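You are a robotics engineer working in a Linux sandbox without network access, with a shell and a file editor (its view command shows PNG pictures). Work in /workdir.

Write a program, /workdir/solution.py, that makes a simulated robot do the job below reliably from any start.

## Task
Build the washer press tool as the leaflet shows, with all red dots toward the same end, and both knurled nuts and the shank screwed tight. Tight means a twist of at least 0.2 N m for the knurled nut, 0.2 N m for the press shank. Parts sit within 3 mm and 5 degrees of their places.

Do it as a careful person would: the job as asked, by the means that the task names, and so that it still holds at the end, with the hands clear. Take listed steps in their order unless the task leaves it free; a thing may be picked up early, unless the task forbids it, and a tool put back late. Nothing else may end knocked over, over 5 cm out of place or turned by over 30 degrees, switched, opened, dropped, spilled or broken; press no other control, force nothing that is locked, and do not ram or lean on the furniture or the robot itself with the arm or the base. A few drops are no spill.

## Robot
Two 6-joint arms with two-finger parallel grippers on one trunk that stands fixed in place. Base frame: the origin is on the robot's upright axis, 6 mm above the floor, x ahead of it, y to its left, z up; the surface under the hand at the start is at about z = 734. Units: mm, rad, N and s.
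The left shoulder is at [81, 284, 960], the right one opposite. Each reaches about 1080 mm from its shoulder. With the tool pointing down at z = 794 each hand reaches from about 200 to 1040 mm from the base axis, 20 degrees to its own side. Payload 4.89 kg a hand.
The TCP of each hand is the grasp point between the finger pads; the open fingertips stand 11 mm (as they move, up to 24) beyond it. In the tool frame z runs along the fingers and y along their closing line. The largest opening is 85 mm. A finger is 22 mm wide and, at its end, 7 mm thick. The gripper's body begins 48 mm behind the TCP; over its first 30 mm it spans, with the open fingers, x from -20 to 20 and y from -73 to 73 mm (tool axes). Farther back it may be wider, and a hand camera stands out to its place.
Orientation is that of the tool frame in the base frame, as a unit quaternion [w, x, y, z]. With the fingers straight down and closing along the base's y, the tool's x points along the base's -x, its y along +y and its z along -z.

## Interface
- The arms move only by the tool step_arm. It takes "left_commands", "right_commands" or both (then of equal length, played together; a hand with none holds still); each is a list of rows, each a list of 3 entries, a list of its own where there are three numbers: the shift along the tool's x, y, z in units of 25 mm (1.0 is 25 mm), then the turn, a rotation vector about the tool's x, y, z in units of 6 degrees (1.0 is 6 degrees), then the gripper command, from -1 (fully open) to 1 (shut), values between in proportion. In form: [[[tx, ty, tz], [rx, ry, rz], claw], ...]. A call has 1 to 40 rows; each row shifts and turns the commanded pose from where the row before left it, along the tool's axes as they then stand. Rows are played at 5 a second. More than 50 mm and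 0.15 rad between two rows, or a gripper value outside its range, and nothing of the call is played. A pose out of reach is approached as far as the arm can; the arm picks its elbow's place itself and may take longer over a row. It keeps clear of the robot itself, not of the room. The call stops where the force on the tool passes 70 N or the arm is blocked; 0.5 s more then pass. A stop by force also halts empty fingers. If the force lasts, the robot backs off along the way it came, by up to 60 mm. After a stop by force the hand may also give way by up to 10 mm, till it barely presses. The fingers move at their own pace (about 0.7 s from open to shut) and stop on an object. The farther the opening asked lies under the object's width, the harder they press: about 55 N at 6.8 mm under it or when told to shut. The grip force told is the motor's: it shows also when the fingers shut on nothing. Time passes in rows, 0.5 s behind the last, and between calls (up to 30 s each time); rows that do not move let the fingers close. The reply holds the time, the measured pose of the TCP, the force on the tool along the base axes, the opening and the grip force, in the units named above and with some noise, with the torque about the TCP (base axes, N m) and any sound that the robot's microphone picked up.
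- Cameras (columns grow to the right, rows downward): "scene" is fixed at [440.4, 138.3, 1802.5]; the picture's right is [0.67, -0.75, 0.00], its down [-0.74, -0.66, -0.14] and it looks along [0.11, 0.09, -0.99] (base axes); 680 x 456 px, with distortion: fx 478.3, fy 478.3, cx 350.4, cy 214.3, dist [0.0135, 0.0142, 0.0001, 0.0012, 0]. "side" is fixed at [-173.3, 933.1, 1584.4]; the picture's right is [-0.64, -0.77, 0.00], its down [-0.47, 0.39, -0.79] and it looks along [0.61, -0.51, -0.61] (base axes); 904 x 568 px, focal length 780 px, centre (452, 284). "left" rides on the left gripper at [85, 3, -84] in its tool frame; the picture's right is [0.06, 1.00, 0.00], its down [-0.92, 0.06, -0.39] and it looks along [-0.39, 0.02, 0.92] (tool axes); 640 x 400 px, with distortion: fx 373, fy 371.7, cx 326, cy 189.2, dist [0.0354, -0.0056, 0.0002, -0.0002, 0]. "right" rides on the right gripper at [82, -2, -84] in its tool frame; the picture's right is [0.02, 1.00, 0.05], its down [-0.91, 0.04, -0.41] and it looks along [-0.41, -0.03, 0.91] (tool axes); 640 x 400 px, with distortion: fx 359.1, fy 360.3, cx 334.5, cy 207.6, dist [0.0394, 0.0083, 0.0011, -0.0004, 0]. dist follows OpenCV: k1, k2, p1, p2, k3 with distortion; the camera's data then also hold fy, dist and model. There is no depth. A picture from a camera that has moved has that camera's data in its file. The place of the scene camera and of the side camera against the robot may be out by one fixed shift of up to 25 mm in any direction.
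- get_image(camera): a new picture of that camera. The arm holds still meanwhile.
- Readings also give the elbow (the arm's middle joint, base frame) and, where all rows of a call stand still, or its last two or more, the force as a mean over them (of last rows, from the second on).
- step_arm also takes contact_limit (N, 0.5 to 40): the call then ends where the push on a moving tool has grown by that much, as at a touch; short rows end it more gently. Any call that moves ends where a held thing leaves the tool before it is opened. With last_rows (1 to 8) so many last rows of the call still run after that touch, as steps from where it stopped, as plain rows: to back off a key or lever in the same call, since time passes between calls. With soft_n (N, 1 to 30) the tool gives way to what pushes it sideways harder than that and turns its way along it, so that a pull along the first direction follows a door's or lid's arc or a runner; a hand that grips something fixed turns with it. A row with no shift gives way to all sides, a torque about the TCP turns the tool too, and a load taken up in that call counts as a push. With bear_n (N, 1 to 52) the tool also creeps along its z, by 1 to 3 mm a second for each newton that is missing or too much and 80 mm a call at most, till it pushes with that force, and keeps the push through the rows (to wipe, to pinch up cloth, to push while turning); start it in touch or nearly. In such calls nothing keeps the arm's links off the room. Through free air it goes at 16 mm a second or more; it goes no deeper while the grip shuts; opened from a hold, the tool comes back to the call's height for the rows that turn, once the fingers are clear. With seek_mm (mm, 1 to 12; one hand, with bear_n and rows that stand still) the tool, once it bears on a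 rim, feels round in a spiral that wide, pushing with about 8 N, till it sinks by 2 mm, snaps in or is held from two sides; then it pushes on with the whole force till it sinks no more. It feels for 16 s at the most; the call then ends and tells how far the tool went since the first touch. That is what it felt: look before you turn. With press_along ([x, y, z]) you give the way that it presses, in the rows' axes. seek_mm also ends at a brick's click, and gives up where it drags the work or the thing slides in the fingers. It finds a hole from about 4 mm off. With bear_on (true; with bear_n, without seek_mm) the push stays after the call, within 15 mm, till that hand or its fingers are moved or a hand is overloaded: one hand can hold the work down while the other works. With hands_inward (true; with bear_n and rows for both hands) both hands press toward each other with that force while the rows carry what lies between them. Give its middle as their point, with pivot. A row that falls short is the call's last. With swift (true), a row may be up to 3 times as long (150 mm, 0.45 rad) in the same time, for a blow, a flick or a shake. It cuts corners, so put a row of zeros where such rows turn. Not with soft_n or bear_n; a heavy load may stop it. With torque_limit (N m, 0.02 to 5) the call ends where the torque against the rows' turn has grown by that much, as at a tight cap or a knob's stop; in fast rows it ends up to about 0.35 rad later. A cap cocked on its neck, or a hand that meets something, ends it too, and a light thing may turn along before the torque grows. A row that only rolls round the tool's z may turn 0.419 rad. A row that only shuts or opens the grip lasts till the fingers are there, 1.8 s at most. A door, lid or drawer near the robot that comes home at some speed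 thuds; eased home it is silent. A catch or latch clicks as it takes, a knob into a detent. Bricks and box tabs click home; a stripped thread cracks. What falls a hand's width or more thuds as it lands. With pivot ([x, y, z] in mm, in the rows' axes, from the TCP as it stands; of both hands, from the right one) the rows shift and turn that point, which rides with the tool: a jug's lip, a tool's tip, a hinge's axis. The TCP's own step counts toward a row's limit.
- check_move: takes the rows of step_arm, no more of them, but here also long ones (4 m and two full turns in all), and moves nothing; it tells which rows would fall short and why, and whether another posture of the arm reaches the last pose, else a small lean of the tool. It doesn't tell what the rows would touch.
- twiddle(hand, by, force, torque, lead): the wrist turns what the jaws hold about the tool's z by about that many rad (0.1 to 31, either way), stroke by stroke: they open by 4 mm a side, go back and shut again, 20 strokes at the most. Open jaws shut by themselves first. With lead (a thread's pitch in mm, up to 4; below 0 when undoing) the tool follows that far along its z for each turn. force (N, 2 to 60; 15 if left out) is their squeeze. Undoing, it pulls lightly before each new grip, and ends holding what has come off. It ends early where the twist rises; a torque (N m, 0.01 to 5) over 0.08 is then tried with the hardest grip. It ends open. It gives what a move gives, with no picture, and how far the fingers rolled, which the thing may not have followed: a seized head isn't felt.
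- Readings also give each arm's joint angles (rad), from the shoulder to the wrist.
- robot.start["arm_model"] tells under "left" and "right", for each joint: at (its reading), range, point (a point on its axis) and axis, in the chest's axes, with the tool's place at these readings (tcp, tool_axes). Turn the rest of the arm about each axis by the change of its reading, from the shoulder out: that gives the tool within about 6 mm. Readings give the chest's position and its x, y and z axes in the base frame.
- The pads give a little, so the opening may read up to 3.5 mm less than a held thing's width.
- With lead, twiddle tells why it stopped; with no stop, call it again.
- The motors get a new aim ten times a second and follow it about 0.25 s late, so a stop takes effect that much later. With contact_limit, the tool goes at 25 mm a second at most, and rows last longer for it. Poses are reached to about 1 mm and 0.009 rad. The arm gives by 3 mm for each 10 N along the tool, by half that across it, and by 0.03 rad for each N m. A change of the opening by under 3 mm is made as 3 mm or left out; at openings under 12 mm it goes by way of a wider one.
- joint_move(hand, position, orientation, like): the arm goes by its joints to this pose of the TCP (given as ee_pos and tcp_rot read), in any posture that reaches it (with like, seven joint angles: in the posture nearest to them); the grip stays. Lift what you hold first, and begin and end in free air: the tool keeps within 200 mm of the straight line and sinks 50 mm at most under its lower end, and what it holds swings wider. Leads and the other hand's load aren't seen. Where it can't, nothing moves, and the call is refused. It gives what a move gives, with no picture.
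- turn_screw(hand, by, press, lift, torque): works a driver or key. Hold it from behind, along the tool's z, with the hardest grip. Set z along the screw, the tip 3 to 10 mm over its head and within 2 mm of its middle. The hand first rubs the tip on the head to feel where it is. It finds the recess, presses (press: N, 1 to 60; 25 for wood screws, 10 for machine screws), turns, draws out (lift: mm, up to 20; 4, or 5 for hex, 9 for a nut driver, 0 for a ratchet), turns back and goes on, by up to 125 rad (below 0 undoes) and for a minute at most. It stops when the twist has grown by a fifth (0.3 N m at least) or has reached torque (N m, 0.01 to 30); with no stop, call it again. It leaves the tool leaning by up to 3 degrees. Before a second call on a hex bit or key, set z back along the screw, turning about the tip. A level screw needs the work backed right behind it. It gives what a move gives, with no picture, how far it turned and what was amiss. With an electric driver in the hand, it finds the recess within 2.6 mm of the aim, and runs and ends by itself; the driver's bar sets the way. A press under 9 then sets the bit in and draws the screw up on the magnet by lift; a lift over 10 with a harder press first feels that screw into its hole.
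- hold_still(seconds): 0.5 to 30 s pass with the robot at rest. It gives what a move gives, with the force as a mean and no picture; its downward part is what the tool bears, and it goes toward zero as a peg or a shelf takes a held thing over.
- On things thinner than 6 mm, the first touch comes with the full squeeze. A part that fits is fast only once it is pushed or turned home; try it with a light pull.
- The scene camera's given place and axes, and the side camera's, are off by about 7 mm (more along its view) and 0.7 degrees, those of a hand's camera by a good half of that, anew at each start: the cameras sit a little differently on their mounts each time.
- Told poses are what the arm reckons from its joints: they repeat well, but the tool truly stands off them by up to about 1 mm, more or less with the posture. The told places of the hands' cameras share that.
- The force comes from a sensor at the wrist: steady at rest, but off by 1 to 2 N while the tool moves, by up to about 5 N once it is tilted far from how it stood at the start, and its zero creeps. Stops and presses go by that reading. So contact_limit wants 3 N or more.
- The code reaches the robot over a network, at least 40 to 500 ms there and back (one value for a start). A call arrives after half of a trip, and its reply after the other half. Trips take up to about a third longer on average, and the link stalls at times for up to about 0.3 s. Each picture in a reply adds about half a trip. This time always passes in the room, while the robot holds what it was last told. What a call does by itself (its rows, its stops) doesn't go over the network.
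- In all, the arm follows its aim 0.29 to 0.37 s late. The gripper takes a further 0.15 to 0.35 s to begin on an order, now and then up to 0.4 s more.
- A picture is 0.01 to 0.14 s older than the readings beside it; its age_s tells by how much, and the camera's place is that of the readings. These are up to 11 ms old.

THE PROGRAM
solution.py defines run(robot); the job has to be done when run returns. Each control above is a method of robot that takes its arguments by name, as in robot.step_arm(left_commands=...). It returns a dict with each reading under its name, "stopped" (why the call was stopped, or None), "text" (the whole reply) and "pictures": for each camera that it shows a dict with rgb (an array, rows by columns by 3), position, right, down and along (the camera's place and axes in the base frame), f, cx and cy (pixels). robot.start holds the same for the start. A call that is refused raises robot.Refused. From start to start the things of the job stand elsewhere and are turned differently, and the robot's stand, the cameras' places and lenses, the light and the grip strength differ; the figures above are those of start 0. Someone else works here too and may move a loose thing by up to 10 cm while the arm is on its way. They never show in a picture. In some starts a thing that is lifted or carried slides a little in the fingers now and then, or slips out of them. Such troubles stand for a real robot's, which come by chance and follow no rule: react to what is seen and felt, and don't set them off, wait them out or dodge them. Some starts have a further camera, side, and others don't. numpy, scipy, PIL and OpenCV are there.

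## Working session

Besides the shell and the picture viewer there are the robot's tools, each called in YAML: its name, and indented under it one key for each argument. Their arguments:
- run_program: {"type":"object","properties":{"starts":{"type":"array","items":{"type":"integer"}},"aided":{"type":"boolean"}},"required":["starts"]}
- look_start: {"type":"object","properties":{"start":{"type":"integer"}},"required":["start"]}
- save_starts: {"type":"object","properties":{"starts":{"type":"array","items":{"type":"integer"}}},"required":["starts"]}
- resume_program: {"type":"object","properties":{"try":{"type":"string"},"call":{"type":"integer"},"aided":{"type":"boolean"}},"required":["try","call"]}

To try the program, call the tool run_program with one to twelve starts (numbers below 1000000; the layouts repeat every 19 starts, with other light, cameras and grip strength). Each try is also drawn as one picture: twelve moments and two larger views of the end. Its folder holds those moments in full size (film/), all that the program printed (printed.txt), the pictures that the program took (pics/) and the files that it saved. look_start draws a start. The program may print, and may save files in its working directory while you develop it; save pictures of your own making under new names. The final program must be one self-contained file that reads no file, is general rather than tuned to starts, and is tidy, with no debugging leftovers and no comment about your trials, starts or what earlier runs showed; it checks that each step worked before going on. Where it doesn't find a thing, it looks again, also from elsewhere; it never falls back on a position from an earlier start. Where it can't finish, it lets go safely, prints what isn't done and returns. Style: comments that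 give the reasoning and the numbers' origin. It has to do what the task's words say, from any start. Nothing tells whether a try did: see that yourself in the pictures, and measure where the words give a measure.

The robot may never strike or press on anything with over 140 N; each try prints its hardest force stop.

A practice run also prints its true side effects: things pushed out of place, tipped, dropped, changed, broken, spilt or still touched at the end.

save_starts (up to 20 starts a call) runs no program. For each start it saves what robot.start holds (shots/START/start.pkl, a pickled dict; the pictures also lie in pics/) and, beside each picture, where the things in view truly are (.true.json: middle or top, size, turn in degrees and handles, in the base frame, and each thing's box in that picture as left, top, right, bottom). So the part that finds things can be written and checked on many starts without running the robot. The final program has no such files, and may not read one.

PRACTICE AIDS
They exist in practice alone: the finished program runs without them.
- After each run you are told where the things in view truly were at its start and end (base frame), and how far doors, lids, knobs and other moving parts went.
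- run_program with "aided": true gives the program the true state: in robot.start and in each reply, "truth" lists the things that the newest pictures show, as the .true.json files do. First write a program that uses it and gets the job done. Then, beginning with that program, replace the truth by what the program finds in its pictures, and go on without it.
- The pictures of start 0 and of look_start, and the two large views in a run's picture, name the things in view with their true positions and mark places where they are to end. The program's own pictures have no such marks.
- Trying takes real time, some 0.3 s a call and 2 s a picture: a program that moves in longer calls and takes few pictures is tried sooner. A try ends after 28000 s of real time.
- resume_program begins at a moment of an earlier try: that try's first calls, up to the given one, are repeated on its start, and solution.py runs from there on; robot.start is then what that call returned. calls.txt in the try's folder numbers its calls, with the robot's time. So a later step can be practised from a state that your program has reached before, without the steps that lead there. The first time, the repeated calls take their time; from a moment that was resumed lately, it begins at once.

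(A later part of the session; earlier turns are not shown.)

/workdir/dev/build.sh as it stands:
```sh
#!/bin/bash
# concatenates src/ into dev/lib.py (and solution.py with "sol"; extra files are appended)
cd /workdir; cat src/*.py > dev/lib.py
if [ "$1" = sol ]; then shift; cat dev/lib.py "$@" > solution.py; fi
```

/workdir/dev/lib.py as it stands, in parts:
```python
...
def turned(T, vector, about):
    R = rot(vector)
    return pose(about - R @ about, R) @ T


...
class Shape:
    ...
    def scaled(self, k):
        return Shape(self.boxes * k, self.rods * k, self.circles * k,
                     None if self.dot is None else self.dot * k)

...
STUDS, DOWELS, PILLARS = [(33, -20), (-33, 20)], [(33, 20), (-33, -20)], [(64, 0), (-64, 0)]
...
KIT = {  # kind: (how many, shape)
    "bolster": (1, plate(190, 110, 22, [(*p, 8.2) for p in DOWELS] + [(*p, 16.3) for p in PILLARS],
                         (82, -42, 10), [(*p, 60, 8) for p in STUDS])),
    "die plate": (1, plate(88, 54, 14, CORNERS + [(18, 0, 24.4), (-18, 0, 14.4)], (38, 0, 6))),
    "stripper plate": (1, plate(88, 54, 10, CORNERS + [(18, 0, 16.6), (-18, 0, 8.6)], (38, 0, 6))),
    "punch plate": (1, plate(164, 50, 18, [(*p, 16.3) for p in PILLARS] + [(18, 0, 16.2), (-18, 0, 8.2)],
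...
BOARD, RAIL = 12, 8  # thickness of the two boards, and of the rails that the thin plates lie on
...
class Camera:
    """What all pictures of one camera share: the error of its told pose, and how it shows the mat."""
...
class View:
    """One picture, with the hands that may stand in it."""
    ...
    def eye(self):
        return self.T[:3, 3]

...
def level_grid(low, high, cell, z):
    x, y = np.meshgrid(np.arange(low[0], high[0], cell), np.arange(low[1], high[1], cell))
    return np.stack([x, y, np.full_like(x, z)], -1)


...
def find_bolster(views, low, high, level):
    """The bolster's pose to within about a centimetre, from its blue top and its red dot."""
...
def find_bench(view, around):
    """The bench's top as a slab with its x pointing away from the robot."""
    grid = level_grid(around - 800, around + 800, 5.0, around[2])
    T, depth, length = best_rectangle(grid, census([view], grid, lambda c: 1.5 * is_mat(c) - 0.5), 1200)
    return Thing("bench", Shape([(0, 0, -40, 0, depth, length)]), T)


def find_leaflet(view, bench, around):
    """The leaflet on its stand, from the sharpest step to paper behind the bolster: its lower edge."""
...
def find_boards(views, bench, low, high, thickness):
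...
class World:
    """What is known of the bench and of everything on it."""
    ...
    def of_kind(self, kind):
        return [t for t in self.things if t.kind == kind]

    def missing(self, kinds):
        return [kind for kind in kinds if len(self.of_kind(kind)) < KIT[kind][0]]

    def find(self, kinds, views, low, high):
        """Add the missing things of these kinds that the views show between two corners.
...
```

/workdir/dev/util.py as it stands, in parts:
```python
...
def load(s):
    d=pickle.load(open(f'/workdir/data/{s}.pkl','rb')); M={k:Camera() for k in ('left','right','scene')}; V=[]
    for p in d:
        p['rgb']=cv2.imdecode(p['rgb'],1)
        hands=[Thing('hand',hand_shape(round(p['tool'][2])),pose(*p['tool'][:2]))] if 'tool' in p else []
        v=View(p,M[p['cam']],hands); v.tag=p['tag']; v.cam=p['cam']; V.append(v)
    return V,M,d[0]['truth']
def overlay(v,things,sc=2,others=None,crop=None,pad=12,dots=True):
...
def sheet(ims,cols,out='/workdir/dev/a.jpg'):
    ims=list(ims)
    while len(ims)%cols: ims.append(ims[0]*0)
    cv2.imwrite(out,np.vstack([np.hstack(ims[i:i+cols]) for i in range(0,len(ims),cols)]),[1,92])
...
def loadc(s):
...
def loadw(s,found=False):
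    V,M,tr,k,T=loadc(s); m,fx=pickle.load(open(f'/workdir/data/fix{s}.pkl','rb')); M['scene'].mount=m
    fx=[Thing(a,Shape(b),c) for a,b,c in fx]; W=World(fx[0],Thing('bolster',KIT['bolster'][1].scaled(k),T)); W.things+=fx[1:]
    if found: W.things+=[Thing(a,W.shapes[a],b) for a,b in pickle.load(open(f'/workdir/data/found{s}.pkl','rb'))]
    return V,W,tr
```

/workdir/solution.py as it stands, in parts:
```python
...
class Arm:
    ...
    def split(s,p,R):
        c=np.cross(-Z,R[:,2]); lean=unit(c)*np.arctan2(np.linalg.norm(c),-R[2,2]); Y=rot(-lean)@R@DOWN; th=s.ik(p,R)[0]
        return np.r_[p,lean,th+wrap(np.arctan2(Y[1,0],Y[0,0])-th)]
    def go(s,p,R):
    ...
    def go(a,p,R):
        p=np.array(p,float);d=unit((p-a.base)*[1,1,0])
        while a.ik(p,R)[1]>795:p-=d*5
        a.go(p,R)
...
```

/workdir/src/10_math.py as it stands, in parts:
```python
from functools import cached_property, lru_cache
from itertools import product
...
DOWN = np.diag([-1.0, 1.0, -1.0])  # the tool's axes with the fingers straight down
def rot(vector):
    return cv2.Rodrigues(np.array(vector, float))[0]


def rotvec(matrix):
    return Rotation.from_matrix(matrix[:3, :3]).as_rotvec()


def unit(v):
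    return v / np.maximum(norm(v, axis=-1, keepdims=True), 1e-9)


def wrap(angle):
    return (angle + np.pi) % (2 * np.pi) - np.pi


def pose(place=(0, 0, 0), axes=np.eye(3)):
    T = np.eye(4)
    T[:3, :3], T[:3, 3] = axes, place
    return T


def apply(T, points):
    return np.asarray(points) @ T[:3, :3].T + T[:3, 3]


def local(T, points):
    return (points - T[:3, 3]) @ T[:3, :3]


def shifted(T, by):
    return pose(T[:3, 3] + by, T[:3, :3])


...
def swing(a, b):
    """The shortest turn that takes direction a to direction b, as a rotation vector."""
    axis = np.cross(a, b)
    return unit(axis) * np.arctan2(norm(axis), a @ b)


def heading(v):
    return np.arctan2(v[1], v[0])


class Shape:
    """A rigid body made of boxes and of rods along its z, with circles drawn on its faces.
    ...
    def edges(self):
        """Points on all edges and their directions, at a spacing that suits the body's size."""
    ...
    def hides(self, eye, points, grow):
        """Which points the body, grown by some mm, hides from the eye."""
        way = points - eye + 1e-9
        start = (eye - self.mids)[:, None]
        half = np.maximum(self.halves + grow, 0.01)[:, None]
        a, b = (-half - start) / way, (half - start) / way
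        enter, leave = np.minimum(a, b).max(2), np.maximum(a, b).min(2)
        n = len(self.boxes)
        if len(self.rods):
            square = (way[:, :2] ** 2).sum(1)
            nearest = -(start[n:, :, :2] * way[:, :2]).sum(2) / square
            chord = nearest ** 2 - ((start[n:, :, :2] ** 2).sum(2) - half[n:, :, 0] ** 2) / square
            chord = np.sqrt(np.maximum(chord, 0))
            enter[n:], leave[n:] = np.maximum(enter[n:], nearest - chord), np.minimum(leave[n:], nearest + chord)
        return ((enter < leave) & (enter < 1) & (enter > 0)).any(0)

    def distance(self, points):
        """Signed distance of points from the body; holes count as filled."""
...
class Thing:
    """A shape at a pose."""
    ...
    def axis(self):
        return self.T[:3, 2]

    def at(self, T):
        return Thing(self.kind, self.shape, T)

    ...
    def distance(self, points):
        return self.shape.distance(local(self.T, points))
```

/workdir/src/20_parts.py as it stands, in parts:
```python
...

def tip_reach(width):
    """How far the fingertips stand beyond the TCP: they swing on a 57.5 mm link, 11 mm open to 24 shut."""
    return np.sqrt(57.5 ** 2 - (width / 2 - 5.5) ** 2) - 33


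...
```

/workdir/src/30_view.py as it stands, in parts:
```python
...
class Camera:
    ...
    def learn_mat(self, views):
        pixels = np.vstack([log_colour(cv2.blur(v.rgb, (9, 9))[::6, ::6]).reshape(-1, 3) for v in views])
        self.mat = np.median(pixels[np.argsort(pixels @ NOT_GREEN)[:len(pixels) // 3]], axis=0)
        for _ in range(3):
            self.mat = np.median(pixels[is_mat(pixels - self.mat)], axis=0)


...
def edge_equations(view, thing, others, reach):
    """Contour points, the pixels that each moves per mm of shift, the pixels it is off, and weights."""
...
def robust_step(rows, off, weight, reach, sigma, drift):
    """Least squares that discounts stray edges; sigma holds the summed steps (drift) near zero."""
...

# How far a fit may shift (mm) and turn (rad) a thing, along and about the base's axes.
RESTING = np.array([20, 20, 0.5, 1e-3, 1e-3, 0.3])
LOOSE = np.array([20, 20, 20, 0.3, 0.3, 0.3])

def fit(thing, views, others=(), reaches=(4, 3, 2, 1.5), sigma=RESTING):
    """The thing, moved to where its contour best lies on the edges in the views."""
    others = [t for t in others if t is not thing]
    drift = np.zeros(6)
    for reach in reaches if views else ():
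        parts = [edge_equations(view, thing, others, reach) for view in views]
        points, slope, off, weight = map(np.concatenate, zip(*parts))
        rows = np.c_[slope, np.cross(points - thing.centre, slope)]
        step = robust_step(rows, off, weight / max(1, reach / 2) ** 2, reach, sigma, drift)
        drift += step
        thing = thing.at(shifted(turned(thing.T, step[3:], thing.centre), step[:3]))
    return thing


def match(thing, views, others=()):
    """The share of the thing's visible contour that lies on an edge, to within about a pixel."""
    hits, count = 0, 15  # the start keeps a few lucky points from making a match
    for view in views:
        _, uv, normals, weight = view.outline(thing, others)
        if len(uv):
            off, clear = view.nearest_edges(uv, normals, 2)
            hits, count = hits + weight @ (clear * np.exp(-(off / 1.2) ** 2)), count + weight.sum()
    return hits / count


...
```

```bash
cd /workdir && python - <<'E'
s=open('src/10_math.py').read()
s=s.replace('''        """Which points the body, grown by some mm, hides from the eye."""
''','''        """Which points the body, grown by some mm, hides from the eye."""
        return self.entry(eye, points, grow) < 1

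    def entry(self, eye, points, grow):
        """At what share of the way from the eye to each point the ray enters the body, if at all."""
''').replace("return ((enter < leave) & (enter < 1) & (enter > 0)).any(0)","return np.where((enter < leave) & (enter > 0), enter, np.inf).min(0)")
open('src/10_math.py','w').write(s)
s=open('src/20_parts.py').read()
open('src/20_parts.py','w').write(s[:s.index('def tip_reach')])
E
cat > src/50_arm.py <<'E'
# ---------------------------------------------------------------------------
# The arms
# ---------------------------------------------------------------------------

class Mishap(Exception):
    """A step did not go as planned."""


def tip_reach(width):
    """How far the fingertips stand beyond the TCP: they swing on a 57.5 mm link, 11 mm open to 24 shut."""
    return np.sqrt(57.5 ** 2 - (width / 2 - 5.5) ** 2) - 33


@lru_cache(None)
def hand_shape(width):
    """The palm, and each finger's pad, carrier and two links at this opening, in the tool frame."""
    tip, y = tip_reach(width), width / 2
    boxes = [(0, 0, -145, -64, 75, 84)]
    for s in (-1, 1):
        boxes += [(0, s * (y + 3.8), tip - 38, tip, 22, 7.6),
                  (0, s * (y + 11), tip - 38, tip - 17, 16, 8),
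                  (0, s * (y + 17), tip - 58, tip - 36, 28, 29),
                  (0, s * (y + 8), -80, tip - 39, 39, 14)]
    return Shape(boxes)


@lru_cache(None)
def hand_points(width, opening):
    """Points all over the room that the hand and its camera take up between two openings."""
    extras = Shape([(0, 0, -100, -48, 44, 146), (0, 0, -60, tip_reach(opening) - 54, 30, 96 + 0.6 * opening),
                    (72, 0, -125, -62, 70, 56), (-55, 0, -125, -78, 44, 56)])
    points = []
    for shape in (hand_shape(width), hand_shape(opening), extras):
        for mid, half in zip(shape.mids, shape.halves):
            counts = np.ceil(2 * half / (2.5 if half[1] < 3.9 else 7)).astype(int) + 1
            grid = np.array(list(product(*(np.linspace(-1, 1, n) for n in counts))))
            points.append(mid + half * grid[np.abs(grid).max(1) == 1])
    return np.unique(np.vstack(points), axis=0)


def tool_axes(yaw, lean=(0, 0, 0)):
    return rot(lean) @ rot(yaw * Z) @ DOWN


class Arm:
    """One arm with its gripper and camera. T is the measured pose and aim the commanded one."""

    def __init__(self, robot, side):
        self.robot, self.side, self.sign = robot, side, 1 if side == "left" else -1
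        chest = pose(robot.start["chest position"], np.transpose(robot.start["chest axes"]))
        self.base = apply(chest, robot.start["arm_model"][side]["point"][0])
        self.camera = Camera()
        self.read(robot.start)
        self.aim, self.opening = self.T, 85
        self.load = None  # the thing in the fingers, posed in the tool frame

    def read(self, reply):
        w, x, y, z = reply[self.side + "_tcp_rot"]
        self.T = pose(reply[self.side + "_ee_pos"], Rotation.from_quat([x, y, z, w]).as_matrix())
        self.force, self.torque = (np.array(reply[f"{self.side}_ft_{k}"]) for k in ("force", "torque"))
        self.width = reply[self.side + "_grip_width"]

    def wrist(self, T):
        """The arm's heading, the middles of its three wrist joints and its last joint's angle at a tool pose.

        The arm model gives 242 mm from the TCP to the wrist, then offsets of 100 and 127 mm;
        the wrist works in a plane 134 mm beside the base axis.
        """
        last = T[:3, 3] - 242 * T[:3, 2]
        out = last - self.base
        angle = heading(out) + self.sign * np.arcsin(min(1, 134.2 / norm(out[:2])))
        aside = np.array([-np.sin(angle), np.cos(angle), 0])
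        ahead = unit(np.cross(T[:3, 2], aside))
        joints = np.array([last, last - 100 * ahead, last - 100 * ahead + 127 * self.sign * aside])
        return angle, joints, np.arctan2(ahead @ T[:3, 1], -ahead @ T[:3, 0])

    def strain(self, T):
        """Zero for an easy pose, 1 at the limits: 806 of the arm's 817 mm, 2.9 of the last joint's 3.05 rad."""
        _, joints, roll = self.wrist(T)
        stretch = norm(joints[2] - self.base)
        return max(0, (stretch - 770) / 36, (330 - stretch) / 80, (abs(roll) - 2.3) / 0.6)

    def within_reach(self, T):
        while norm(self.wrist(T)[1][2] - self.base) > 804:
            T = shifted(T, 3 * unit((self.base - T[:3, 3]) * (1, 1, 0)))
        return T

    def line(self, start, end, step=40):
        """The rows' poses on a straight way. The hand rolls the way round that its last joint allows."""
        ends = []
        for T in (start, end):
            lean, angle = swing(-Z, T[:3, 2]), self.wrist(T)[0]
            ends.append(np.r_[T[:3, 3], lean, angle + wrap(heading(rot(-lean) @ -T[:3, 0]) - angle)])
        way = ends[1] - ends[0]
        turn = norm(way[3:6]) + abs(way[6])
        count = int(np.ceil(max(1e-6, norm(way[:3]) / step, turn / 0.14)))
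        return [pose(c[:3], tool_axes(c[6], c[3:6])) for c in np.linspace(*ends, count + 1)[1:]]

    def play(self, poses, rest=2, **options):
        """Pass through the poses and rest some rows. Returns why the call stopped, if it did."""
        poses = list(poses) + [poses[-1] if poses else self.aim] * rest
        for first in range(0, len(poses), 40):
            rows = []
            for T in poses[first:first + 40]:
                step, self.aim = inv(self.aim) @ T, T
                rows.append([(step[:3, 3] / 25).tolist(), (rotvec(step) / np.radians(6)).tolist(),
                             float(1 - 2 * self.opening / 85)])
            reply = self.robot.step_arm(**{self.side + "_commands": rows}, **options)
            self.read(reply)
            if reply["stopped"]:
                break
        if reply["stopped"] or "bear_n" in options:
            self.aim = self.T
        elif not options:
            # In free air the tool stands within about half a mm and 0.005 rad of its aim.
            turn = np.clip(rotvec(self.aim @ inv(self.T)), -0.005, 0.005)
            self.aim = pose(self.T[:3, 3] + np.clip(self.aim[:3, 3] - self.T[:3, 3], -0.6, 0.6), rot(turn) @ self.T[:3, :3])
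        return reply["stopped"]

    def move(self, *goals, step=40):
        stopped = self.play([T for a, b in zip((self.aim, *goals), goals) for T in self.line(a, b, step)])
        if stopped or norm(self.T[:3, 3] - goals[-1][:3, 3]) > 10:
            raise Mishap(f"the {self.side} hand did not arrive: {stopped}")

    def settle(self, goal):
        """Move to a pose as exactly as the arm can."""
        for _ in range(3):
            self.move(goal, step=20)
            if norm(self.T[:2, 3] - goal[:2, 3]) < 0.5 and norm(rotvec(self.T @ inv(goal))) < 0.007:
                break

    def feel(self, goal, step, limit):
        """Move toward a pose until the push has grown by the limit. Returns whether it did."""
        return bool(self.play(self.line(self.aim, goal, step), contact_limit=limit))

    def grip(self, opening):
        self.opening = float(np.clip(opening, 0, 85))
        self.play([], rest=4)

    @property
    def hand(self):
        return Thing("hand", hand_shape(round(self.width)), self.T)

    @property
    def held(self):
        return self.load.at(self.T @ self.load.T)

    def look(self):
        return View(self.robot.get_image(camera=self.side)["pictures"][self.side], self.camera, [self.hand])


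E
cat > src/60_plan.py <<'E'
# ---------------------------------------------------------------------------
# Choosing grasps
# ---------------------------------------------------------------------------

class Terrain:
    """The height of everything over the bench, mm by mm. What is above it can come and go straight up."""

    MARGINS = (1, 2, 4, 8)

    def __init__(self, things, level):
        self.low, self.level = np.array([100, -1000]), level
        height = np.full((1200, 2000), level, np.float32)
        for thing in things:
            outline = apply(thing.T, thing.shape.edges[0])
            grid = level_grid(np.floor(outline.min(0)) - 5, outline.max(0) + 5, 1, level).reshape(-1, 3)
            share = thing.shape.entry(local(thing.T, grid.mean(0) + 1e6 * Z), local(thing.T, grid), 0)
            np.maximum.at(height, self.cells(grid), level + 1e6 * (1 - share))
        self.height = height
        self.widened = [cv2.dilate(height, cv2.getStructuringElement(cv2.MORPH_ELLIPSE, (2 * m + 1,) * 2))
                        for m in self.MARGINS]

    def cells(self, points):
        return tuple(np.clip(np.round(points[..., :2] - self.low).astype(int), 0, (1199, 1999)).T)

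    def tightness(self, arm, T, points):
        """A cost for the least sideways room around the hand; infinite where it or the wrist would touch."""
        joints = arm.wrist(T)[1]
        points = np.vstack([apply(T, points), (joints[:, None] + WRIST).reshape(-1, 3)])
        cells = self.cells(points)
        for height, cost in zip(self.widened[::-1], (0, 0.3, 1.2, 3)):
            if (points[:, 2] - height[cells]).min() > 1:
                return cost
        return np.inf


# The underside of a wrist joint's housing, with 15 mm to spare.
WRIST = 75 * np.array([rot(a * Z) @ rot(b * Y) @ -Z for a in np.arange(0, 6.2, 0.2) for b in np.arange(0.1, 1.6, 0.2)])

# Where the pads take a round part: the middle of that stretch above its underside, and half its length.
# Pins are taken high, so that the fingers stay above the studs; rings must enter their holes halfway.
HANDLES = {"dowel": (36, 10), "pillar": (97, 13), "small ring": (11, 3), "large ring": (11, 3), "spring": (49, 11),
           "small punch": (58.5, 6), "large punch": (58.5, 6), "nut": (8.5, 5.5), "shank": (30, 14)}

Grasp = namedtuple("Grasp", "cost width tools")  # tools: poses that differ only by the part's own symmetry
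Plan = namedtuple("Plan", "cost arm tool width goal")


def pinch(point, closing, up, width, lean, below, aside):
    """The tool pose whose pads cover a point, leaning about the closing line, with their lowest corner below it."""
    ahead = np.cross(closing, -up)
    axes = rot(lean * closing) @ np.c_[ahead, closing, -up]
    side, slope = (1 if axes[:, 0] @ up <= 0 else -1), max(np.tan(abs(lean)), 1e-6)
    middle = (min(below / slope, 22 / np.cos(lean) - below * slope) - below * slope) / 2
    corner = point - below * up + (side * middle + aside) * ahead
    return pose(corner - axes @ (11 * side, 0, tip_reach(width)), axes)


def grasps(thing, scale):
    """All grasps worth trying, the plainest first."""
    shape, (x, y, z) = thing.shape, thing.T[:3, :3].T
    around = [rot(a * z) @ x for a in np.radians(np.arange(0, 360, 10))]
    handles = []  # cost, point, width, depths, closing lines, up
    if not shape.round:
        height, length, width = shape.boxes[0, 3:]
        for cost, across, line in ((0, width, y), (4, length, x)):
            handles += [(cost, height / 2 * Z, across, [min(height / 2 - 1.7, 6)], [s * line], z) for s in (1, -1) if across < 77]
        handles += [(5, (a, b, top - 10), d, [8], around, z) for a, b, _, top, d in shape.rods]
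    else:
        height, below = scale * np.array(HANDLES[thing.kind])
        if z[2] > 0.99:
            handles.append((0, height * Z, shape.size[0], [below, 0.6 * below], around, z))
        else:
            lines = [around] if z[2] < -0.99 else [[s * unit(np.cross(z, Z))] for s in (1, -1)]
            middle = shape.size[2] / 2
            width = shape.rods[0, 4] if "punch" in thing.kind else shape.size[0]
            deepest = min(10, width / 2 - 1.2)
            handles += [(0, middle * Z, width, [deepest, 0.6 * deepest], line, unit(Z - line[0] * line[0][2])) for line in lines]
    found = []
    for cost, point, width, depths, lines, up in handles:
        for lean, (n, below), aside in product(np.radians(np.arange(-60, 61, 7.5)), enumerate(depths), (0, 3, -3, 6, -6)):
            if aside == 0 or below / max(np.tan(abs(lean)), 1e-6) > 16:
                tools = partial(map, partial(pinch, apply(thing.T, point), up=up, width=width, lean=lean, below=below, aside=aside), lines)
                found.append(Grasp(cost + 3 * abs(lean) + 4 * lean ** 2 + 1.5 * n + (aside / 4) ** 2, width, tools))
    return sorted(found, key=lambda grasp: grasp.cost)


def opening_for(width):
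    """3 mm of play on each side; under 12 mm the jaws would first open wider by themselves."""
    return max(width + 6, 13)


def plan_transfer(thing, goals, rise, arms, terrain, scale, square=False):
    """The cheapest way to take the thing to one of the goal poses, coming down on it from this rise.

    With square, the tool's z must run along the part's own axis, as for screwing it on.
    """
    def cost_of(arm, tool, points, lift):
        strain = max(arm.strain(tool), arm.strain(shifted(tool, lift * Z)))
        if strain > 1 or tool[2, 2] > -0.48:
            return np.inf
        return strain + 0.15 * abs(arm.wrist(tool)[2]) + 8 * (1 + tool[2, 2]) + terrain.tightness(arm, tool, points)

    best = Plan(np.inf, None, None, None, None)
    for grasp, arm in product(grasps(thing, scale), arms):
        if grasp.cost >= best.cost:
            break
        tools, points = list(grasp.tools()), hand_points(round(grasp.width), round(opening_for(grasp.width) + 1))
        hold = inv(tools[0]) @ thing.T
        if square and (norm(hold[:2, 3]) > 0.1 or hold[2, 2] > -0.999):
            continue
        if thing.distance(apply(tools[0], points[points[:, 2] < -47])).min() < 2:
            continue
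        taking, tool = min(((cost_of(arm, T, points, 45), T) for T in tools), key=lambda c: c[0])
        if grasp.cost + taking < best.cost:
            leaving, goal = min(((cost_of(arm, G @ inv(thing.T) @ tool, points, rise), G) for G in goals), key=lambda c: c[0])
            best = min(best, Plan(grasp.cost + taking + leaving, arm, tool, grasp.width, goal), key=lambda p: p.cost)
    return best if best.arm else None


E
sed -i 's/^from functools import cached_property, lru_cache/from collections import namedtuple\nfrom functools import cached_property, lru_cache, partial/' src/10_math.py
dev/build.sh; cat >> dev/util.py <<'E'
class FakeRobot: start=pickle.load(open('/workdir/shots/0/start.pkl','rb'))
E
cat > dev/t8.py <<'E'
from util import *
SE=[('dowel',33,20,10,22),('dowel',-33,-20,10,22),('die plate',0,0,22,60),('large ring',18,0,22,36),('small ring',-18,0,22,36),('strip guide',0,20,36,60),('strip guide',0,-20,36,60),('stripper plate',0,0,44,60),('nut',33,-20,54,60),('nut',-33,20,54,60),('pillar',64,0,2,22),('pillar',-64,0,2,22),('spring',64,0,22,112),('spring',-64,0,22,112),('punch plate',0,0,82,112),('large punch',18,0,45,100),('small punch',-18,0,45,100),('backing plate',0,0,100,124),('shank',0,0,116,124)]
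for s in map(int,sys.argv[1:]):
    V,W,tr=loadw(s,True); A=[Arm(FakeRobot,h) for h in ('left','right')]; k=W.scale; done=[]; out=''; t0=time.time()
    for kind,x,y,z,e in SE:
        rel=7 if 'ring' in kind else 4.5 if kind.endswith('punch') else 0
        G=W.bolster.T@pose(k*np.array([x,y,z+rel])); sh=W.shapes[kind]
        goals=[G@pose(axes=rot(a*Z)) for a in (np.radians(np.arange(0,360,10)) if sh.round else [0,np.pi] if sh.dot is None else [0])]
        P=[]
        for t in W.of_kind(kind):
            if t in done: continue
            p=plan_transfer(t,goals,(e-z-rel)*k+10,A,Terrain([o for o in W.things if o is not t],W.level),k,kind in('nut','shank')); P.append((p.cost if p else 99,p,t))
        if not P: continue
        c,p,t=min(P,key=lambda x:x[0])
        if c>2: out+=f' {kind}:'+(f'{p.arm.side[0]}{c:.1f}/{np.degrees(np.arccos(min(1,-p.tool[2,2]))):.0f}' if p else 'X')
        t.T=G; done.append(t)
    print(s,'%.0fs'%(time.time()-t0),out,flush=True)
E
cd dev; export OMP_NUM_THREADS=1; (timeout 300 python t8.py 0 2 4 6 8 10 12 14 16 18 > o1 2>&1 &  timeout 300 python t8.py 1 3 5 7 9 11 13 15 17 > o2 2>&1; wait); cat o1 o2
```

```text
0 6s  small ring:r3.9/0 strip guide:l6.3/23 strip guide:l11.1/30 nut:X shank:X
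2 4s  strip guide:r6.3/23 strip guide:r8.2/30 backing plate:r4.4/2 shank:X
4 5s  small ring:r2.5/8 strip guide:X strip guide:l6.3/23 nut:X shank:X
6 4s  strip guide:r8.2/30 strip guide:r6.4/22 punch plate:l10.5/12 backing plate:X shank:X
8 10s  die plate:X large ring:r2.6/7 small ring:r3.2/15 strip guide:r11.8/37 strip guide:l13.0/45 nut:X nut:X pillar:r3.2/15 spring:r3.7/23 punch plate:l9.2/22 large punch:r3.5/15 small punch:r12.6/38 backing plate:l2.6/8 shank:X
10 5s  large ring:r2.8/0 small ring:r3.0/0 strip guide:r8.1/30 strip guide:r6.3/30 shank:X
12 6s  small ring:r2.7/0 strip guide:l8.1/30 strip guide:l8.1/30 shank:X
14 6s  small ring:l2.2/0 strip guide:l6.3/23 strip guide:l8.1/30 nut:l2.1/0 small punch:r2.5/8 shank:X
16 7s  strip guide:r8.6/30 strip guide:r8.2/30 nut:X spring:r2.3/15 punch plate:l2.3/10 large punch:r3.5/15 small punch:r6.1/15 shank:X
18 8s  dowel:r3.6/0 strip guide:r7.8/22 strip guide:r8.5/30 spring:r2.7/15 backing plate:X shank:X
1 5s  large ring:X strip guide:r8.1/30 strip guide:r8.1/30 large punch:r2.6/15 shank:X
3 4s  strip guide:l6.3/30 strip guide:l8.1/30 nut:r2.2/0 backing plate:X shank:X
5 5s  strip guide:r6.6/30 strip guide:r8.4/30 nut:X backing plate:l4.4/1 shank:X
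7 5s  strip guide:l6.4/22 strip guide:r8.1/30 spring:l2.1/15 small punch:r2.4/8 shank:X
9 6s  large ring:r2.9/0 small ring:r2.9/0 strip guide:r6.2/30 strip guide:r8.0/30 punch plate:r12.5/24 shank:X
11 3s  strip guide:r8.1/30 strip guide:r8.1/30 punch plate:l5.0/0 shank:X
13 6s  large ring:l2.8/0 small ring:l2.7/0 strip guide:r8.1/30 strip guide:r8.1/30 nut:X shank:X
15 6s  strip guide:r6.4/30 strip guide:l6.3/30 nut:X punch plate:l6.0/7 shank:X
17 6s  strip guide:l12.9/45 strip guide:r9.0/30 nut:X nut:X punch plate:X shank:X
```

```bash
cd /workdir && python - <<'E'
s=open('src/30_view.py').read()
a=s.index('def fit(');b=s.index('def match(')
s=s[:a]+'''def fit(thing, views, others=(), reaches=(4, 3, 2, 1.5), sigma=RESTING, frame=None):
    """The thing, moved to where its contour best lies on the edges in the views."""
    others = [t for t in others if t is not thing]
    frame = pose(thing.centre) if frame is None else frame
    origin, axes, drift = frame[:3, 3], frame[:3, :3], np.zeros(6)
    for reach in reaches if views else ():
        parts = [edge_equations(view, thing, others, reach) for view in views]
        points, slope, off, weight = map(np.concatenate, zip(*parts))
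        rows = np.c_[slope @ axes, np.cross(points - origin, slope) @ axes]
        step = robust_step(rows, off, weight / max(1, reach / 2) ** 2, reach, sigma, drift)
        drift += step
        thing = thing.at(shifted(turned(thing.T, axes @ step[3:], origin), axes @ step[:3]))
    return thing


'''+s[b:]
s=s.replace("along and about the base's axes.","along and about the axes of its frame.")
open('src/30_view.py','w').write(s)
E
cat > src/70_job.py <<'E'
# ---------------------------------------------------------------------------
# The job
# ---------------------------------------------------------------------------

# The leaflet's steps 2 to 13: each part's place on the bolster, the height of its underside
# where it first meets what it goes into or over, and how far short of home the fingers must let go.
Seat = namedtuple("Seat", "kind x y z entry short")
SEATS = [*(Seat("dowel", *p, 10, 22, 0) for p in DOWELS),
         Seat("die plate", 0, 0, 22, 60, 0),
         Seat("large ring", 18, 0, 22, 36, 7.5), Seat("small ring", -18, 0, 22, 36, 7.5),
         *(Seat("strip guide", 0, y, 36, 60, 0) for y in (20, -20)),
         Seat("stripper plate", 0, 0, 44, 60, 0),
         *(Seat("nut", *p, 54, 60, 0) for p in STUDS),
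         *(Seat("pillar", *p, 2, 22, 0) for p in PILLARS),
         *(Seat("spring", *p, 22, 112, 0) for p in PILLARS),
         Seat("punch plate", 0, 0, 82, 112, 0),
         Seat("large punch", 18, 0, 45, 100, 4.5), Seat("small punch", -18, 0, 45, 100, 4.5),
         Seat("backing plate", 0, 0, 100, 124, 0),
         Seat("shank", 0, 0, 116, 124, 0)]
ROUGH_LEVEL = 740  # the bench's stated height; only a first guess, which the cameras then correct


class Job:
    def __init__(self, robot):
        self.robot = robot
        self.arms = [Arm(robot, side) for side in ("left", "right")]
        self.world = None
        self.built = {}  # seat: the thing that sits there

    # ----- Getting to know the bench

    def survey(self):
        for arm in self.arms:
            arm.move(self.parking(arm))
        scene = View(self.robot.get_image(camera="scene")["pictures"]["scene"], Camera())
        scene.camera.learn_mat([scene])
        rough = find_bolster([scene], (250, -800), (1200, 800), ROUGH_LEVEL)
        found = [self.calibrate(arm, rough.centre) for arm in self.arms]
        scale = np.mean([b.shape.size[0] for b in found]) / rough.shape.size[0]
        T = (found[0].T + found[1].T) / 2
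        bolster = Thing("bolster", rough.shape.scaled(scale), pose(T[:3, 3], rot(heading(T[:3, 0]) * Z)))
        seen = fit(bolster.at(pose(rough.T[:3, 3], bolster.T[:3, :3])), [scene], (), (6, 5, 4, 3, 2, 2),
                   np.array([30, 30, 30, 1e-3, 1e-3, 0.02]))
        scene.camera.mount = inv(scene.told) @ bolster.T @ inv(seen.T) @ scene.told
        world = self.world = World(find_bench(scene, bolster.T[:3, 3]), bolster)
        world.things.append(find_leaflet(scene, world.bench, bolster.T[:3, 3]))
        views = self.sweep()
        eyes = np.array([view.eye for view in views])
        low, high = eyes.min(0) - 100, eyes.max(0) + (250, 100, 0)
        world.things += find_boards(views, world.bench, low, high, BOARD * scale)
        world.find(list(KIT), views, low, high)

    def calibrate(self, arm, spot):
        self.park_others(arm)
        views, facing = [], rot(arm.wrist(pose(spot, DOWN))[0] * Z)
        for yaw, *lean in ((0, 0, 0), (1.2, 0, 0), (2.4, 0, 0), (1.2, 0.4, -0.2), (0, 0, -0.45),
                           (-1.2, -0.4, -0.2), (-2.4, 0, 0), (-1.2, 0, 0)):
            axes = facing @ tool_axes(yaw, (*lean, 0))
            arm.move(arm.within_reach(pose(spot + axes[:, 2] * 160 / axes[2, 2], axes)))
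            views.append(arm.look())
        arm.camera.learn_mat(views)
        bolster = find_bolster(views, spot - 200, spot + 200, ROUGH_LEVEL)
        calibrate(bolster, views, (20, 16, 12, 8, 6, 4, 3, 3, 2, 2, 1.5))
        return bolster

    def sweep(self):
        bench, views = self.world.bench, []
        front = local(bench.T, self.world.bolster.T[:3, 3]) * Y - bench.shape.size[0] / 2 * X
        for arm in self.arms[::-1]:
            for n, aside in enumerate((70, 210, 350, 490)):
                for depth in (40, 175, 310)[::1 - 2 * (n % 2)]:
                    spot = apply(bench.T, front + (depth, arm.sign * aside, 0))
                    views.append(self.look_at(arm, spot, heading(bench.T[:3, 0]), 205))
        return views

    # ----- Moving about

    def parking(self, arm):
        return pose((330, 620 * arm.sign, 1050), tool_axes(0.6 * arm.sign))

    def park_others(self, arm):
        for other in self.arms:
            if other is not arm and norm((other.T - self.parking(other))[:3, 3]) > 20:
                self.carry(other, self.parking(other))

    def travel(self, arm, goal):
        self.park_others(arm)
        self.carry(arm, goal)

    def carry(self, arm, goal):
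        """Up, across above the tallest thing, and down."""
        things = [t for t in self.world.things if t.kind != "leaflet"] if self.world else []
        top = max((apply(t.T, t.shape.edges[0])[:, 2].max() for t in things), default=0)
        points = hand_points(10, 16)[::20]
        if arm.load:
            points = np.vstack([points, apply(arm.load.T, arm.load.shape.edges[0])])
        hang = -min((points @ T[2, :3]).min() for T in [arm.aim] + arm.line(arm.aim, goal))
        ends = [arm.within_reach(shifted(T, max(0, top + 20 + hang - T[2, 3]) * Z)) for T in (arm.aim, goal)]
        arm.move(*ends, goal)

    def look_at(self, arm, spot, yaw, height):
        """A picture of a spot, with the TCP this high over the bench and the tool leaning if reach demands it."""
        outward = np.cross(unit((spot - arm.base) * (1, 1, 0)), Z)
        points = hand_points(85, 85)[::10]
        for lean in np.arange(0, 0.9, 0.05):
            axes = tool_axes(yaw, lean * outward)
            T = pose(spot + axes[:, 2] * (self.world.level + height - spot[2]) / axes[2, 2], axes)
            if arm.strain(T) < 0.9 and all(t.distance(apply(T, points)).min() > 15 for t in self.world.of_kind("leaflet")):
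                break
        self.travel(arm, T)
        return arm.look()

    def two_looks(self, arm, thing, tool):
        """Two close pictures a quarter turn apart, the second with the hand turned as in this tool pose."""
        facing, _, roll = arm.wrist(tool)
        roll = np.clip(wrap(heading(-tool[:3, 0]) - facing), -2.5, 2.5)
        near = [t for t in self.world.things if t.kind != "leaflet" and t.distance(thing.centre) < 130]
        height = max(apply(t.T, t.shape.edges[0])[:, 2].max() for t in near + [thing]) - self.world.level + 45
        return [self.look_at(arm, thing.centre, facing + r, height) for r in (roll - np.copysign(1.3, roll), roll)]

    def terrain(self, *without):
        return Terrain([t for t in self.world.things if t not in without], self.world.level)

    # ----- Taking and putting

    def goal(self, seat):
        return self.world.bolster.T @ pose(self.world.scale * np.array([seat.x, seat.y, seat.z]))

    def plan_seat(self, thing, seat):
        k, shape = self.world.scale, thing.shape
        spins = np.radians(np.arange(0, 360, 10 if shape.round else 180 if shape.dot is None else 360))
        goals = [self.goal(seat) @ pose(k * seat.short * Z, rot(a * Z)) for a in spins]
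        return plan_transfer(thing, goals, k * (seat.entry - seat.z - seat.short) + 10, self.arms, self.terrain(thing),
                             k, seat.kind in ("nut", "shank"))

    def pick(self, thing, plan):
        arm, world = plan.arm, self.world
        arm.opening = 60
        views = self.two_looks(arm, thing, plan.tool)
        seen = fit(thing, views, world.things, (6, 4, 3, 2, 1.5), LOOSE if thing.axis[2] < 0.999 else UPRIGHT)
        note("pick", thing.kind, arm.side, plan.cost, seen.T[:3, 3] - thing.T[:3, 3], rotvec(seen.T @ inv(thing.T)),
             match(seen, views, [t for t in world.things if t is not thing]))
        tool = seen.T @ inv(thing.T) @ plan.tool
        thing.T = seen.T
        arm.grip(opening_for(plan.width))
        self.travel(arm, shifted(tool, 35 * Z))
        arm.settle(shifted(tool, 30 * Z))
        if arm.feel(tool, 5, 6):
            raise Mishap("touched")
        arm.grip(plan.width - 8)
        arm.load = thing.at(inv(arm.T) @ thing.T)
        world.things.remove(thing)
        note("gripped", arm.width - plan.width, arm.force, arm.load.T[:3, 3])
        arm.move(shifted(arm.aim, 45 * Z), step=10)
        self.check_load(arm, arm.look())

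    def check_load(self, arm, view):
        held = arm.held
        seen = fit(held, [view], (), (6, 4, 3, 2, 1.5), np.array([2, 2, 0.05, 0.01, 0.02, 0.01]), arm.T @ pose(15 * Z))
        loose = fit(held, [view], (), (6, 4, 3, 2, 1.5), np.array([5, 2, 5, 0.01, 0.1, 0.01]), arm.T @ pose(15 * Z))
        for t in (seen, loose):
            note("load", (t.T - held.T)[:3, 3] @ arm.T[:3, :3], np.degrees(rotvec(t.T @ inv(held.T)) @ arm.T[:3, :3]), match(t, [view]))
        arm.load = seen.at(inv(arm.T) @ seen.T)

    def track_bolster(self, views, loads=()):
        bolster = self.world.bolster
        others = [t for t in self.world.things if t is not bolster] + list(loads)
        seen = fit(bolster, views, others, (6, 4, 3, 2, 1.5), UPRIGHT)
        change = seen.T @ inv(bolster.T)
        note("bolster", (seen.T - bolster.T)[:3, 3], np.degrees(rotvec(change)[2]), match(seen, views, others))
        for thing in [bolster, *self.built.values()]:
            thing.T = change @ thing.T

    def hover(self, arm, seat, spin, gap):
        k = self.world.scale
        return self.goal(seat) @ pose((k * (seat.entry - seat.z) + gap) * Z, spin) @ inv(arm.load.T)

    def insert(self, plan, seat):
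        arm, k = plan.arm, self.world.scale
        spin = self.world.bolster.T[:3, :3].T @ plan.goal[:3, :3]
        self.travel(arm, self.hover(arm, seat, spin, 10))
        view = arm.look()
        self.check_load(arm, view)
        self.track_bolster([view], [arm.held])
        arm.settle(self.hover(arm, seat, spin, 4))

        def state(tag):
            E = inv(self.goal(seat) @ pose(axes=spin)) @ arm.held.T
            note(tag, E[:3, 3], np.degrees(rotvec(E)), arm.force - free, arm.torque)
            return E[2, 3]

        free = arm.force
        state("above")
        home = self.hover(arm, seat, spin, k * (seat.z + seat.short - seat.entry) - (0 if seat.short else 3))
        if arm.feel(self.hover(arm, seat, spin, -4), 1, 5) or arm.feel(home, 3, 6):
            if state("touch") > k * seat.short + 1.5:
                arm.play([], 5, bear_n=10, seek_mm=3)
                if state("sought") > k * seat.short + 1.5 and seat.kind not in ("nut", "shank"):
                    arm.play([], 10, bear_n=30)
        state("end")
        if seat.kind in ("nut", "shank"):
            for _ in range(3):
                reply = self.robot.twiddle(hand=arm.side, by=31, torque=0.35, lead=1.25 if seat.kind == "nut" else 1.5)
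                arm.read(reply)
                arm.aim = arm.T
                state("twiddled")
                if reply["stopped"]:
                    break
        thing = arm.held
        arm.load = None
        arm.grip(opening_for(plan.width))
        arm.move(shifted(arm.aim, 35 * Z), step=10)
        thing.T = self.goal(seat) @ pose(axes=spin)
        self.world.things.append(thing)
        self.built[seat] = thing
        arm.opening = 60
        views = self.two_looks(arm, thing, arm.T)
        self.track_bolster(views)
        others = [t for t in self.world.things if t is not thing]
        for lift in {0, seat.short}:
            seen = fit(thing.at(shifted(thing.T, (lift + 0.3) * Z)), views, others, (6, 4, 3, 2, 1.5), LOOSE)
            E = inv(thing.T) @ seen.T
            note("SEATED", seat.kind, E[:3, 3], np.degrees(rotvec(E)), match(seen, views, others))

    def mount(self, seat):
        things = [t for t in self.world.of_kind(seat.kind) if t not in self.built.values()]
        plans = [(self.plan_seat(t, seat), t) for t in things]
        plan, thing = min((p for p in plans if p[0]), key=lambda p: p[0].cost)
        self.pick(thing, plan)
        self.insert(plan, seat)


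UPRIGHT = np.array([20, 20, 5, 1e-4, 1e-4, 0.3])
E
cat > dev/wrap.py <<'E'


# ---- development wrapper (never part of the final program)
import sys as _sys, types as _types, pickle as _pickle, time as _time, traceback as _tb, os as _os
np.set_printoptions(precision=2, suppress=True, linewidth=250)
_log = open('log.txt', 'w', buffering=1); _S = dict(n=0, t=0, job=None, views=[])
def note(*a): print('%d %.0f' % (_S['n'], _S['t']), *[round(float(x), 2) if isinstance(x, (float, np.floating)) else x for x in a], file=_log)
class Proxy:
    def __init__(s, r): s.r = r; s.start = r.start; s.Refused = r.Refused
    def __reduce__(s): return (int, ())
    def __getattr__(s, name):
        def call(**k):
            _S['n'] += 1
            r = getattr(s.r, name)(**k); _S['t'] = r.get('time', _S['t'])
            if name != 'get_image' and (r.get('stopped') or name != 'step_arm' or 'bear_n' in k):
                note('  #', name, {a: b for a, b in k.items() if 'commands' not in a}, '|', ' '.join(l for l in r['text'].split('\n') if not l.startswith(('left_', 'right_', 'chest', 'time')))[:420])
            return r
        return call
def _register():
    m = _types.ModuleType('lib'); m.__dict__.update({k: v for k, v in globals().items() if k != '__name__'}); _sys.modules['lib'] = m
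    for c in (Shape, Thing, Camera, View, World, Arm, Job, Seat, Plan): c.__module__ = 'lib'
_look = Arm.look
def _look2(s):
    v = _look(s); w = _S['job'].world
    _S['views'].append((_S['n'], s.side, s.T, s.width, s.load and (s.load.kind, s.held.T), [(t.kind, t.T) for t in w.things if t.kind in KIT] if w else [])); return v
Arm.look = _look2
def save(job, tag):
    _pickle.dump((job, _S['n']), open(f'state_{tag}.pkl', 'wb')); note('saved', tag, 'cpu', _time.process_time())
def run(robot):
    _register(); robot = Proxy(robot)
    if RESUME:
        job, _S['n'] = _pickle.load(open(RESUME, 'rb')); job.robot = robot
        for a in job.arms: a.robot = robot
    else: job = Job(robot)
    _S['job'] = job
    try: script(job)
    except Exception: note(_tb.format_exc()); print(_tb.format_exc()[-400:])
    save(job, 'end'); _pickle.dump(_S['views'], open('views.pkl', 'wb'))
E
cat > dev/x.py <<'E'
RESUME=None
def script(job):
    job.survey(); note('missing',job.world.missing(KIT)); save(job,'s')
    for n,seat in enumerate(SEATS[:9]): job.mount(seat); save(job,n)
E
dev/build.sh sol dev/wrap.py dev/x.py; python -m pyflakes solution.py 2>&1 | head
```

```text
python3.13: No module named pyflakes
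```

run_program:
  starts: [2]

```text
start 2: the program ran to its end; ended at 223 s after 108 calls; force stops 0; side effects: none; picture: runs/009_start2/film.png
truly, at the start (base frame, mm): press tool bolster middle [737.0, -49.0, 773.0], turned -77.0 degrees; die plate middle [699.0, 278.0, 768.0], turned -94.0 degrees; stripper plate middle [692.0, 168.0, 766.0], turned -94.0 degrees; punch plate middle [867.0, 244.0, 770.0], turned 118.0 degrees; backing plate middle [562.0, 13.0, 749.0], turned -21.0 degrees; locating dowel middle [585.0, -246.0, 777.0], turned -110.0 degrees; small die ring middle [539.0, -378.0, 748.0], turned -177.0 degrees; strip guide middle [620.0, 177.0, 765.0], turned -94.0 degrees; guide pillar middle [819.0, -285.0, 810.0], turned -46.0 degrees; urethane spring middle [619.0, -432.0, 784.0], turned -166.0 degrees; small punch middle [729.0, -446.0, 785.0], turned 20.0 degrees; locating dowel middle [592.0, -285.0, 777.0], turned -80.0 degrees; large die ring middle [781.0, -439.0, 761.0], turned -40.0 degrees; strip guide middle [569.0, 180.0, 765.0], turned -94.0 degrees; guide pillar middle [794.0, -363.0, 810.0], turned 83.0 degrees; urethane spring middle [722.0, -335.0, 784.0], turned -30.0 degrees
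truly, at the end (base frame, mm): press tool bolster middle [736.0, -49.0, 773.0], turned -78.0 degrees; die plate middle [699.0, 278.0, 768.0], turned -94.0 degrees; stripper plate middle [692.0, 168.0, 766.0], turned -94.0 degrees; punch plate middle [867.0, 244.0, 770.0], turned 118.0 degrees; backing plate middle [562.0, 13.0, 749.0], turned -21.0 degrees; locating dowel middle [585.0, -246.0, 777.0], turned -110.0 degrees; small die ring middle [539.0, -378.0, 748.0], turned -177.0 degrees; strip guide middle [620.0, 177.0, 765.0], turned -94.0 degrees; guide pillar middle [819.0, -285.0, 810.0], turned -46.0 degrees; urethane spring middle [619.0, -432.0, 784.0], turned -166.0 degrees; small punch middle [729.0, -446.0, 785.0], turned 20.0 degrees; locating dowel middle [764.0, -78.0, 775.0], turned -60.0 degrees; large die ring middle [781.0, -439.0, 761.0], turned -40.0 degrees; strip guide middle [569.0, 180.0, 765.0], turned -94.0 degrees; guide pillar middle [794.0, -363.0, 810.0], turned 83.0 degrees; urethane spring middle [722.0, -335.0, 784.0], turned -30.0 degrees
  File "solution.py", line 1296, in mount
    self.insert(plan, seat)
    ~~~~~~~~~~~^^^^^^^^^^^^
  File "solution.py", line 1278, in insert
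    arm.move(shifted(arm.aim, 35 * Z), step=10)
    ~~~~~~~~^^^^^^^^^^^^^^^^^^^^^^^^^^^^^^^^^^^
  File "solution.py", line 919, in move
    raise Mishap(f"the {self.side} hand did not arrive: {stopped}")
<run_path>.Mishap: the right hand did not arrive: None
```

```bash
cd /workdir/runs/009_start2; head -30 log.txt | cut -c1-600; tail -12 calls.txt | cut -c1-200; ls
```

```text
85 133 missing ['large punch', 'dowel socket', 'large socket']
85 133 saved s cpu 119.08
90 175 pick dowel right 0.01 [ 0.54 -1.03  1.32] [0. 0. 0.] 0.62
97 187 gripped 0.05 [ 0.1 -0.3  0.2] [-0.42 -0.18 51.49]
99 190 load [-0.48 -0.03  0.  ] [ 0.15  0.17 -0.  ] 0.25
99 190 load [ 0.76 -0.14 -0.05] [ 0.13  1.56 -0.  ] 0.28
101 193 load [0.24 0.05 0.  ] [ 0.14  0.18 -0.  ] 0.29
101 193 load [1.01 0.11 0.31] [ 0.06  1.34 -0.  ] 0.3
101 193 bolster [-1.31 -0.56  2.  ] 0.03 0.78
102 195 above [ 0.13 -0.15 16.27] [-0.31  0.12  0.05] [0. 0. 0.] [0.   0.03 0.01]
104 198   # step_arm {'contact_limit': 6} | right joints allow a turn about the tool's z of: [2.967, -2.967] stopped in row 3 (right hand): the force on the tool changed by as much as was asked; the commanded pose now lies on the row's line, as far along as the tool got
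104 198 touch [ 0.59 -0.15  8.47] [ 0.14  0.07 -0.07] [ 1.4 -0.5 -3.6] [0.05 0.02 0.01]
105 216   # step_arm {'bear_n': 10, 'seek_mm': 3} | right joints allow a turn about the tool's z of: [2.967, -2.967] the right tool went since the first touch: [-0.5, -1.1, -5.0]
105 216 sought [-0.35  0.18  3.38] [0.95 0.09 0.05] [-1.6  2.3  9. ] [ 0.12  0.1  -0.04]
106 218   # step_arm {'bear_n': 30} | right joints allow a turn about the tool's z of: [2.967, -2.967]
106 218 end [  1.17   0.18 -11.81] [ 0.41 -0.65 -0.88] [-4.6 -1.1 23.6] [0.   0.04 0.02]
108 223 Traceback (most recent call last):
  File "solution.py", line 1335, in run
    try: script(job)
         ~~~~~~^^^^^
  File "solution.py", line 1341, in script
    for n,seat in enumerate(SEATS[:9]): job.mount(seat); save(job,n)
                                        ~~~~~~~~~^^^^^^
  File "solution.py", line 1296, in mount
    self.insert(plan, seat)
    ~~~~~~~~~~~^^^^^^^^^^^^
  File "solution.py", line 1278, in insert
    arm.move(shifted(arm.aim, 35 * Z), step=10)
    ~~~~~~~~^^^^^^^^^^^^^^^^^^^^^^^^^^^^^^^^^^^
  File "solution.py", line 919, in move
97 187.4 s step_arm
98 189.5 s step_arm
99 189.6 s get_image
100 193.3 s step_arm
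101 193.4 s get_image
102 194.7 s step_arm
103 197.4 s step_arm
104 198.4 s step_arm
105 215.7 s step_arm
106 218.4 s step_arm
107 220.7 s step_arm
108 222.6 s step_arm
calls.txt
film
film.png
log.txt
pics
printed.txt
solution.py
state_end.pkl
state_s.pkl
views.pkl
```

```bash
cd /workdir/dev; cat >> util.py <<'E'
class Run:
    """offline access to a try: r=Run('009_start2'); r.view(n), r.things(n), r.held(n)"""
    def __init__(s,name,state='end'):
        s.d=glob.glob(f'/workdir/runs/{name}')[0]; s.job=pickle.load(open(f'{s.d}/state_{state}.pkl','rb'))[0]; s.W=s.job.world
        s.log={v[0]:v for v in pickle.load(open(s.d+'/views.pkl','rb'))}; s.off=0
        n=min(s.log); have=sorted(int(os.path.basename(f).split('_')[0]) for f in glob.glob(s.d+'/pics/*t.png')); s.off=max(have)-max(s.log)
    def view(s,n):
        _,side,T,w,*_=s.log[n]; f=f'{s.d}/pics/{n+s.off:03d}_{side}'; p=json.load(open(f+'.json')); p['rgb']=cv2.imread(f+'.png')[...,::-1]
        return View(p,s.job.arms[side=='right'].camera,[Thing('hand',hand_shape(round(w)),T)])
    def things(s,n): return [Thing(k,s.W.shapes[k],T) for k,T in s.log[n][5]]
    def held(s,n): h=s.log[n][4]; return h and Thing(h[0],s.W.shapes[h[0]],h[1])
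    def show(s,ns,sc=1,cols=3,dots=True):
        ims=[]
        for n in ns:
            n=min(s.log,key=lambda m:abs(m-n)); im=overlay(s.view(n),([s.held(n)] if s.held(n) else [])+s.things(n),sc,dots=dots)[::-1,::-1].copy(); cv2.putText(im,str(n),(5,20),0,.6,(0,0,255),2); ims.append(im)
        sheet(ims,min(cols,len(ims)))
E
cat > t6.py <<'E'
from util import *
r=Run('009_start2'); print(list(r.log), r.off)
for side in ('left','right'):
    vs=[r.view(n) for n in r.log if r.log[n][1]==side and n<=85]; print(vs[0].camera.mount[:3,3])
    b=Thing('b',r.W.bolster.shape,r.things(85)[0].T)
    for V in (vs[:8],vs,vs):
        q=calibrate(b,V,(3,2,2,1.5)); print(side,'%.2f'%q,b.T[:3,3],'%.4f'%(b.shape.size[0]/190),vs[0].camera.mount[:3,3],np.degrees(rotvec(vs[0].camera.mount)))
V,M,tr,k,T=loadc(2); print(k,T[:3,3],[M[h].mount[:3,3] for h in M])
Run('009_start2').show([90,101],1.25)
E
python t6.py
```

```text
[5, 7, 9, 11, 13, 15, 17, 19, 22, 24, 26, 28, 30, 32, 34, 36, 38, 40, 42, 44, 46, 48, 50, 52, 54, 56, 58, 60, 63, 65, 67, 69, 71, 73, 75, 77, 79, 81, 83, 85, 88, 90, 99, 101] 22Traceback (most recent call last):
  File "/workdir/dev/t6.py", line 4, in <module>
    vs=[r.view(n) for n in r.log if r.log[n][1]==side and n<=85]; print(vs[0].camera.mount[:3,3])
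        ~~~~~~^^^
  File "/workdir/dev/util.py", line 93, in view
    _,side,T,w,*_=s.log[n]; f=f'{s.d}/pics/{n+s.off:03d}_{side}'; p=json.load(open(f+'.json')); p['rgb']=cv2.imread(f+'.png')[...,::-1]
                                                                              ~~~~^^^^^^^^^^^
FileNotFoundError: [Errno 2] No such file or directory: '/workdir/runs/009_start2/pics/027_left.json'
```

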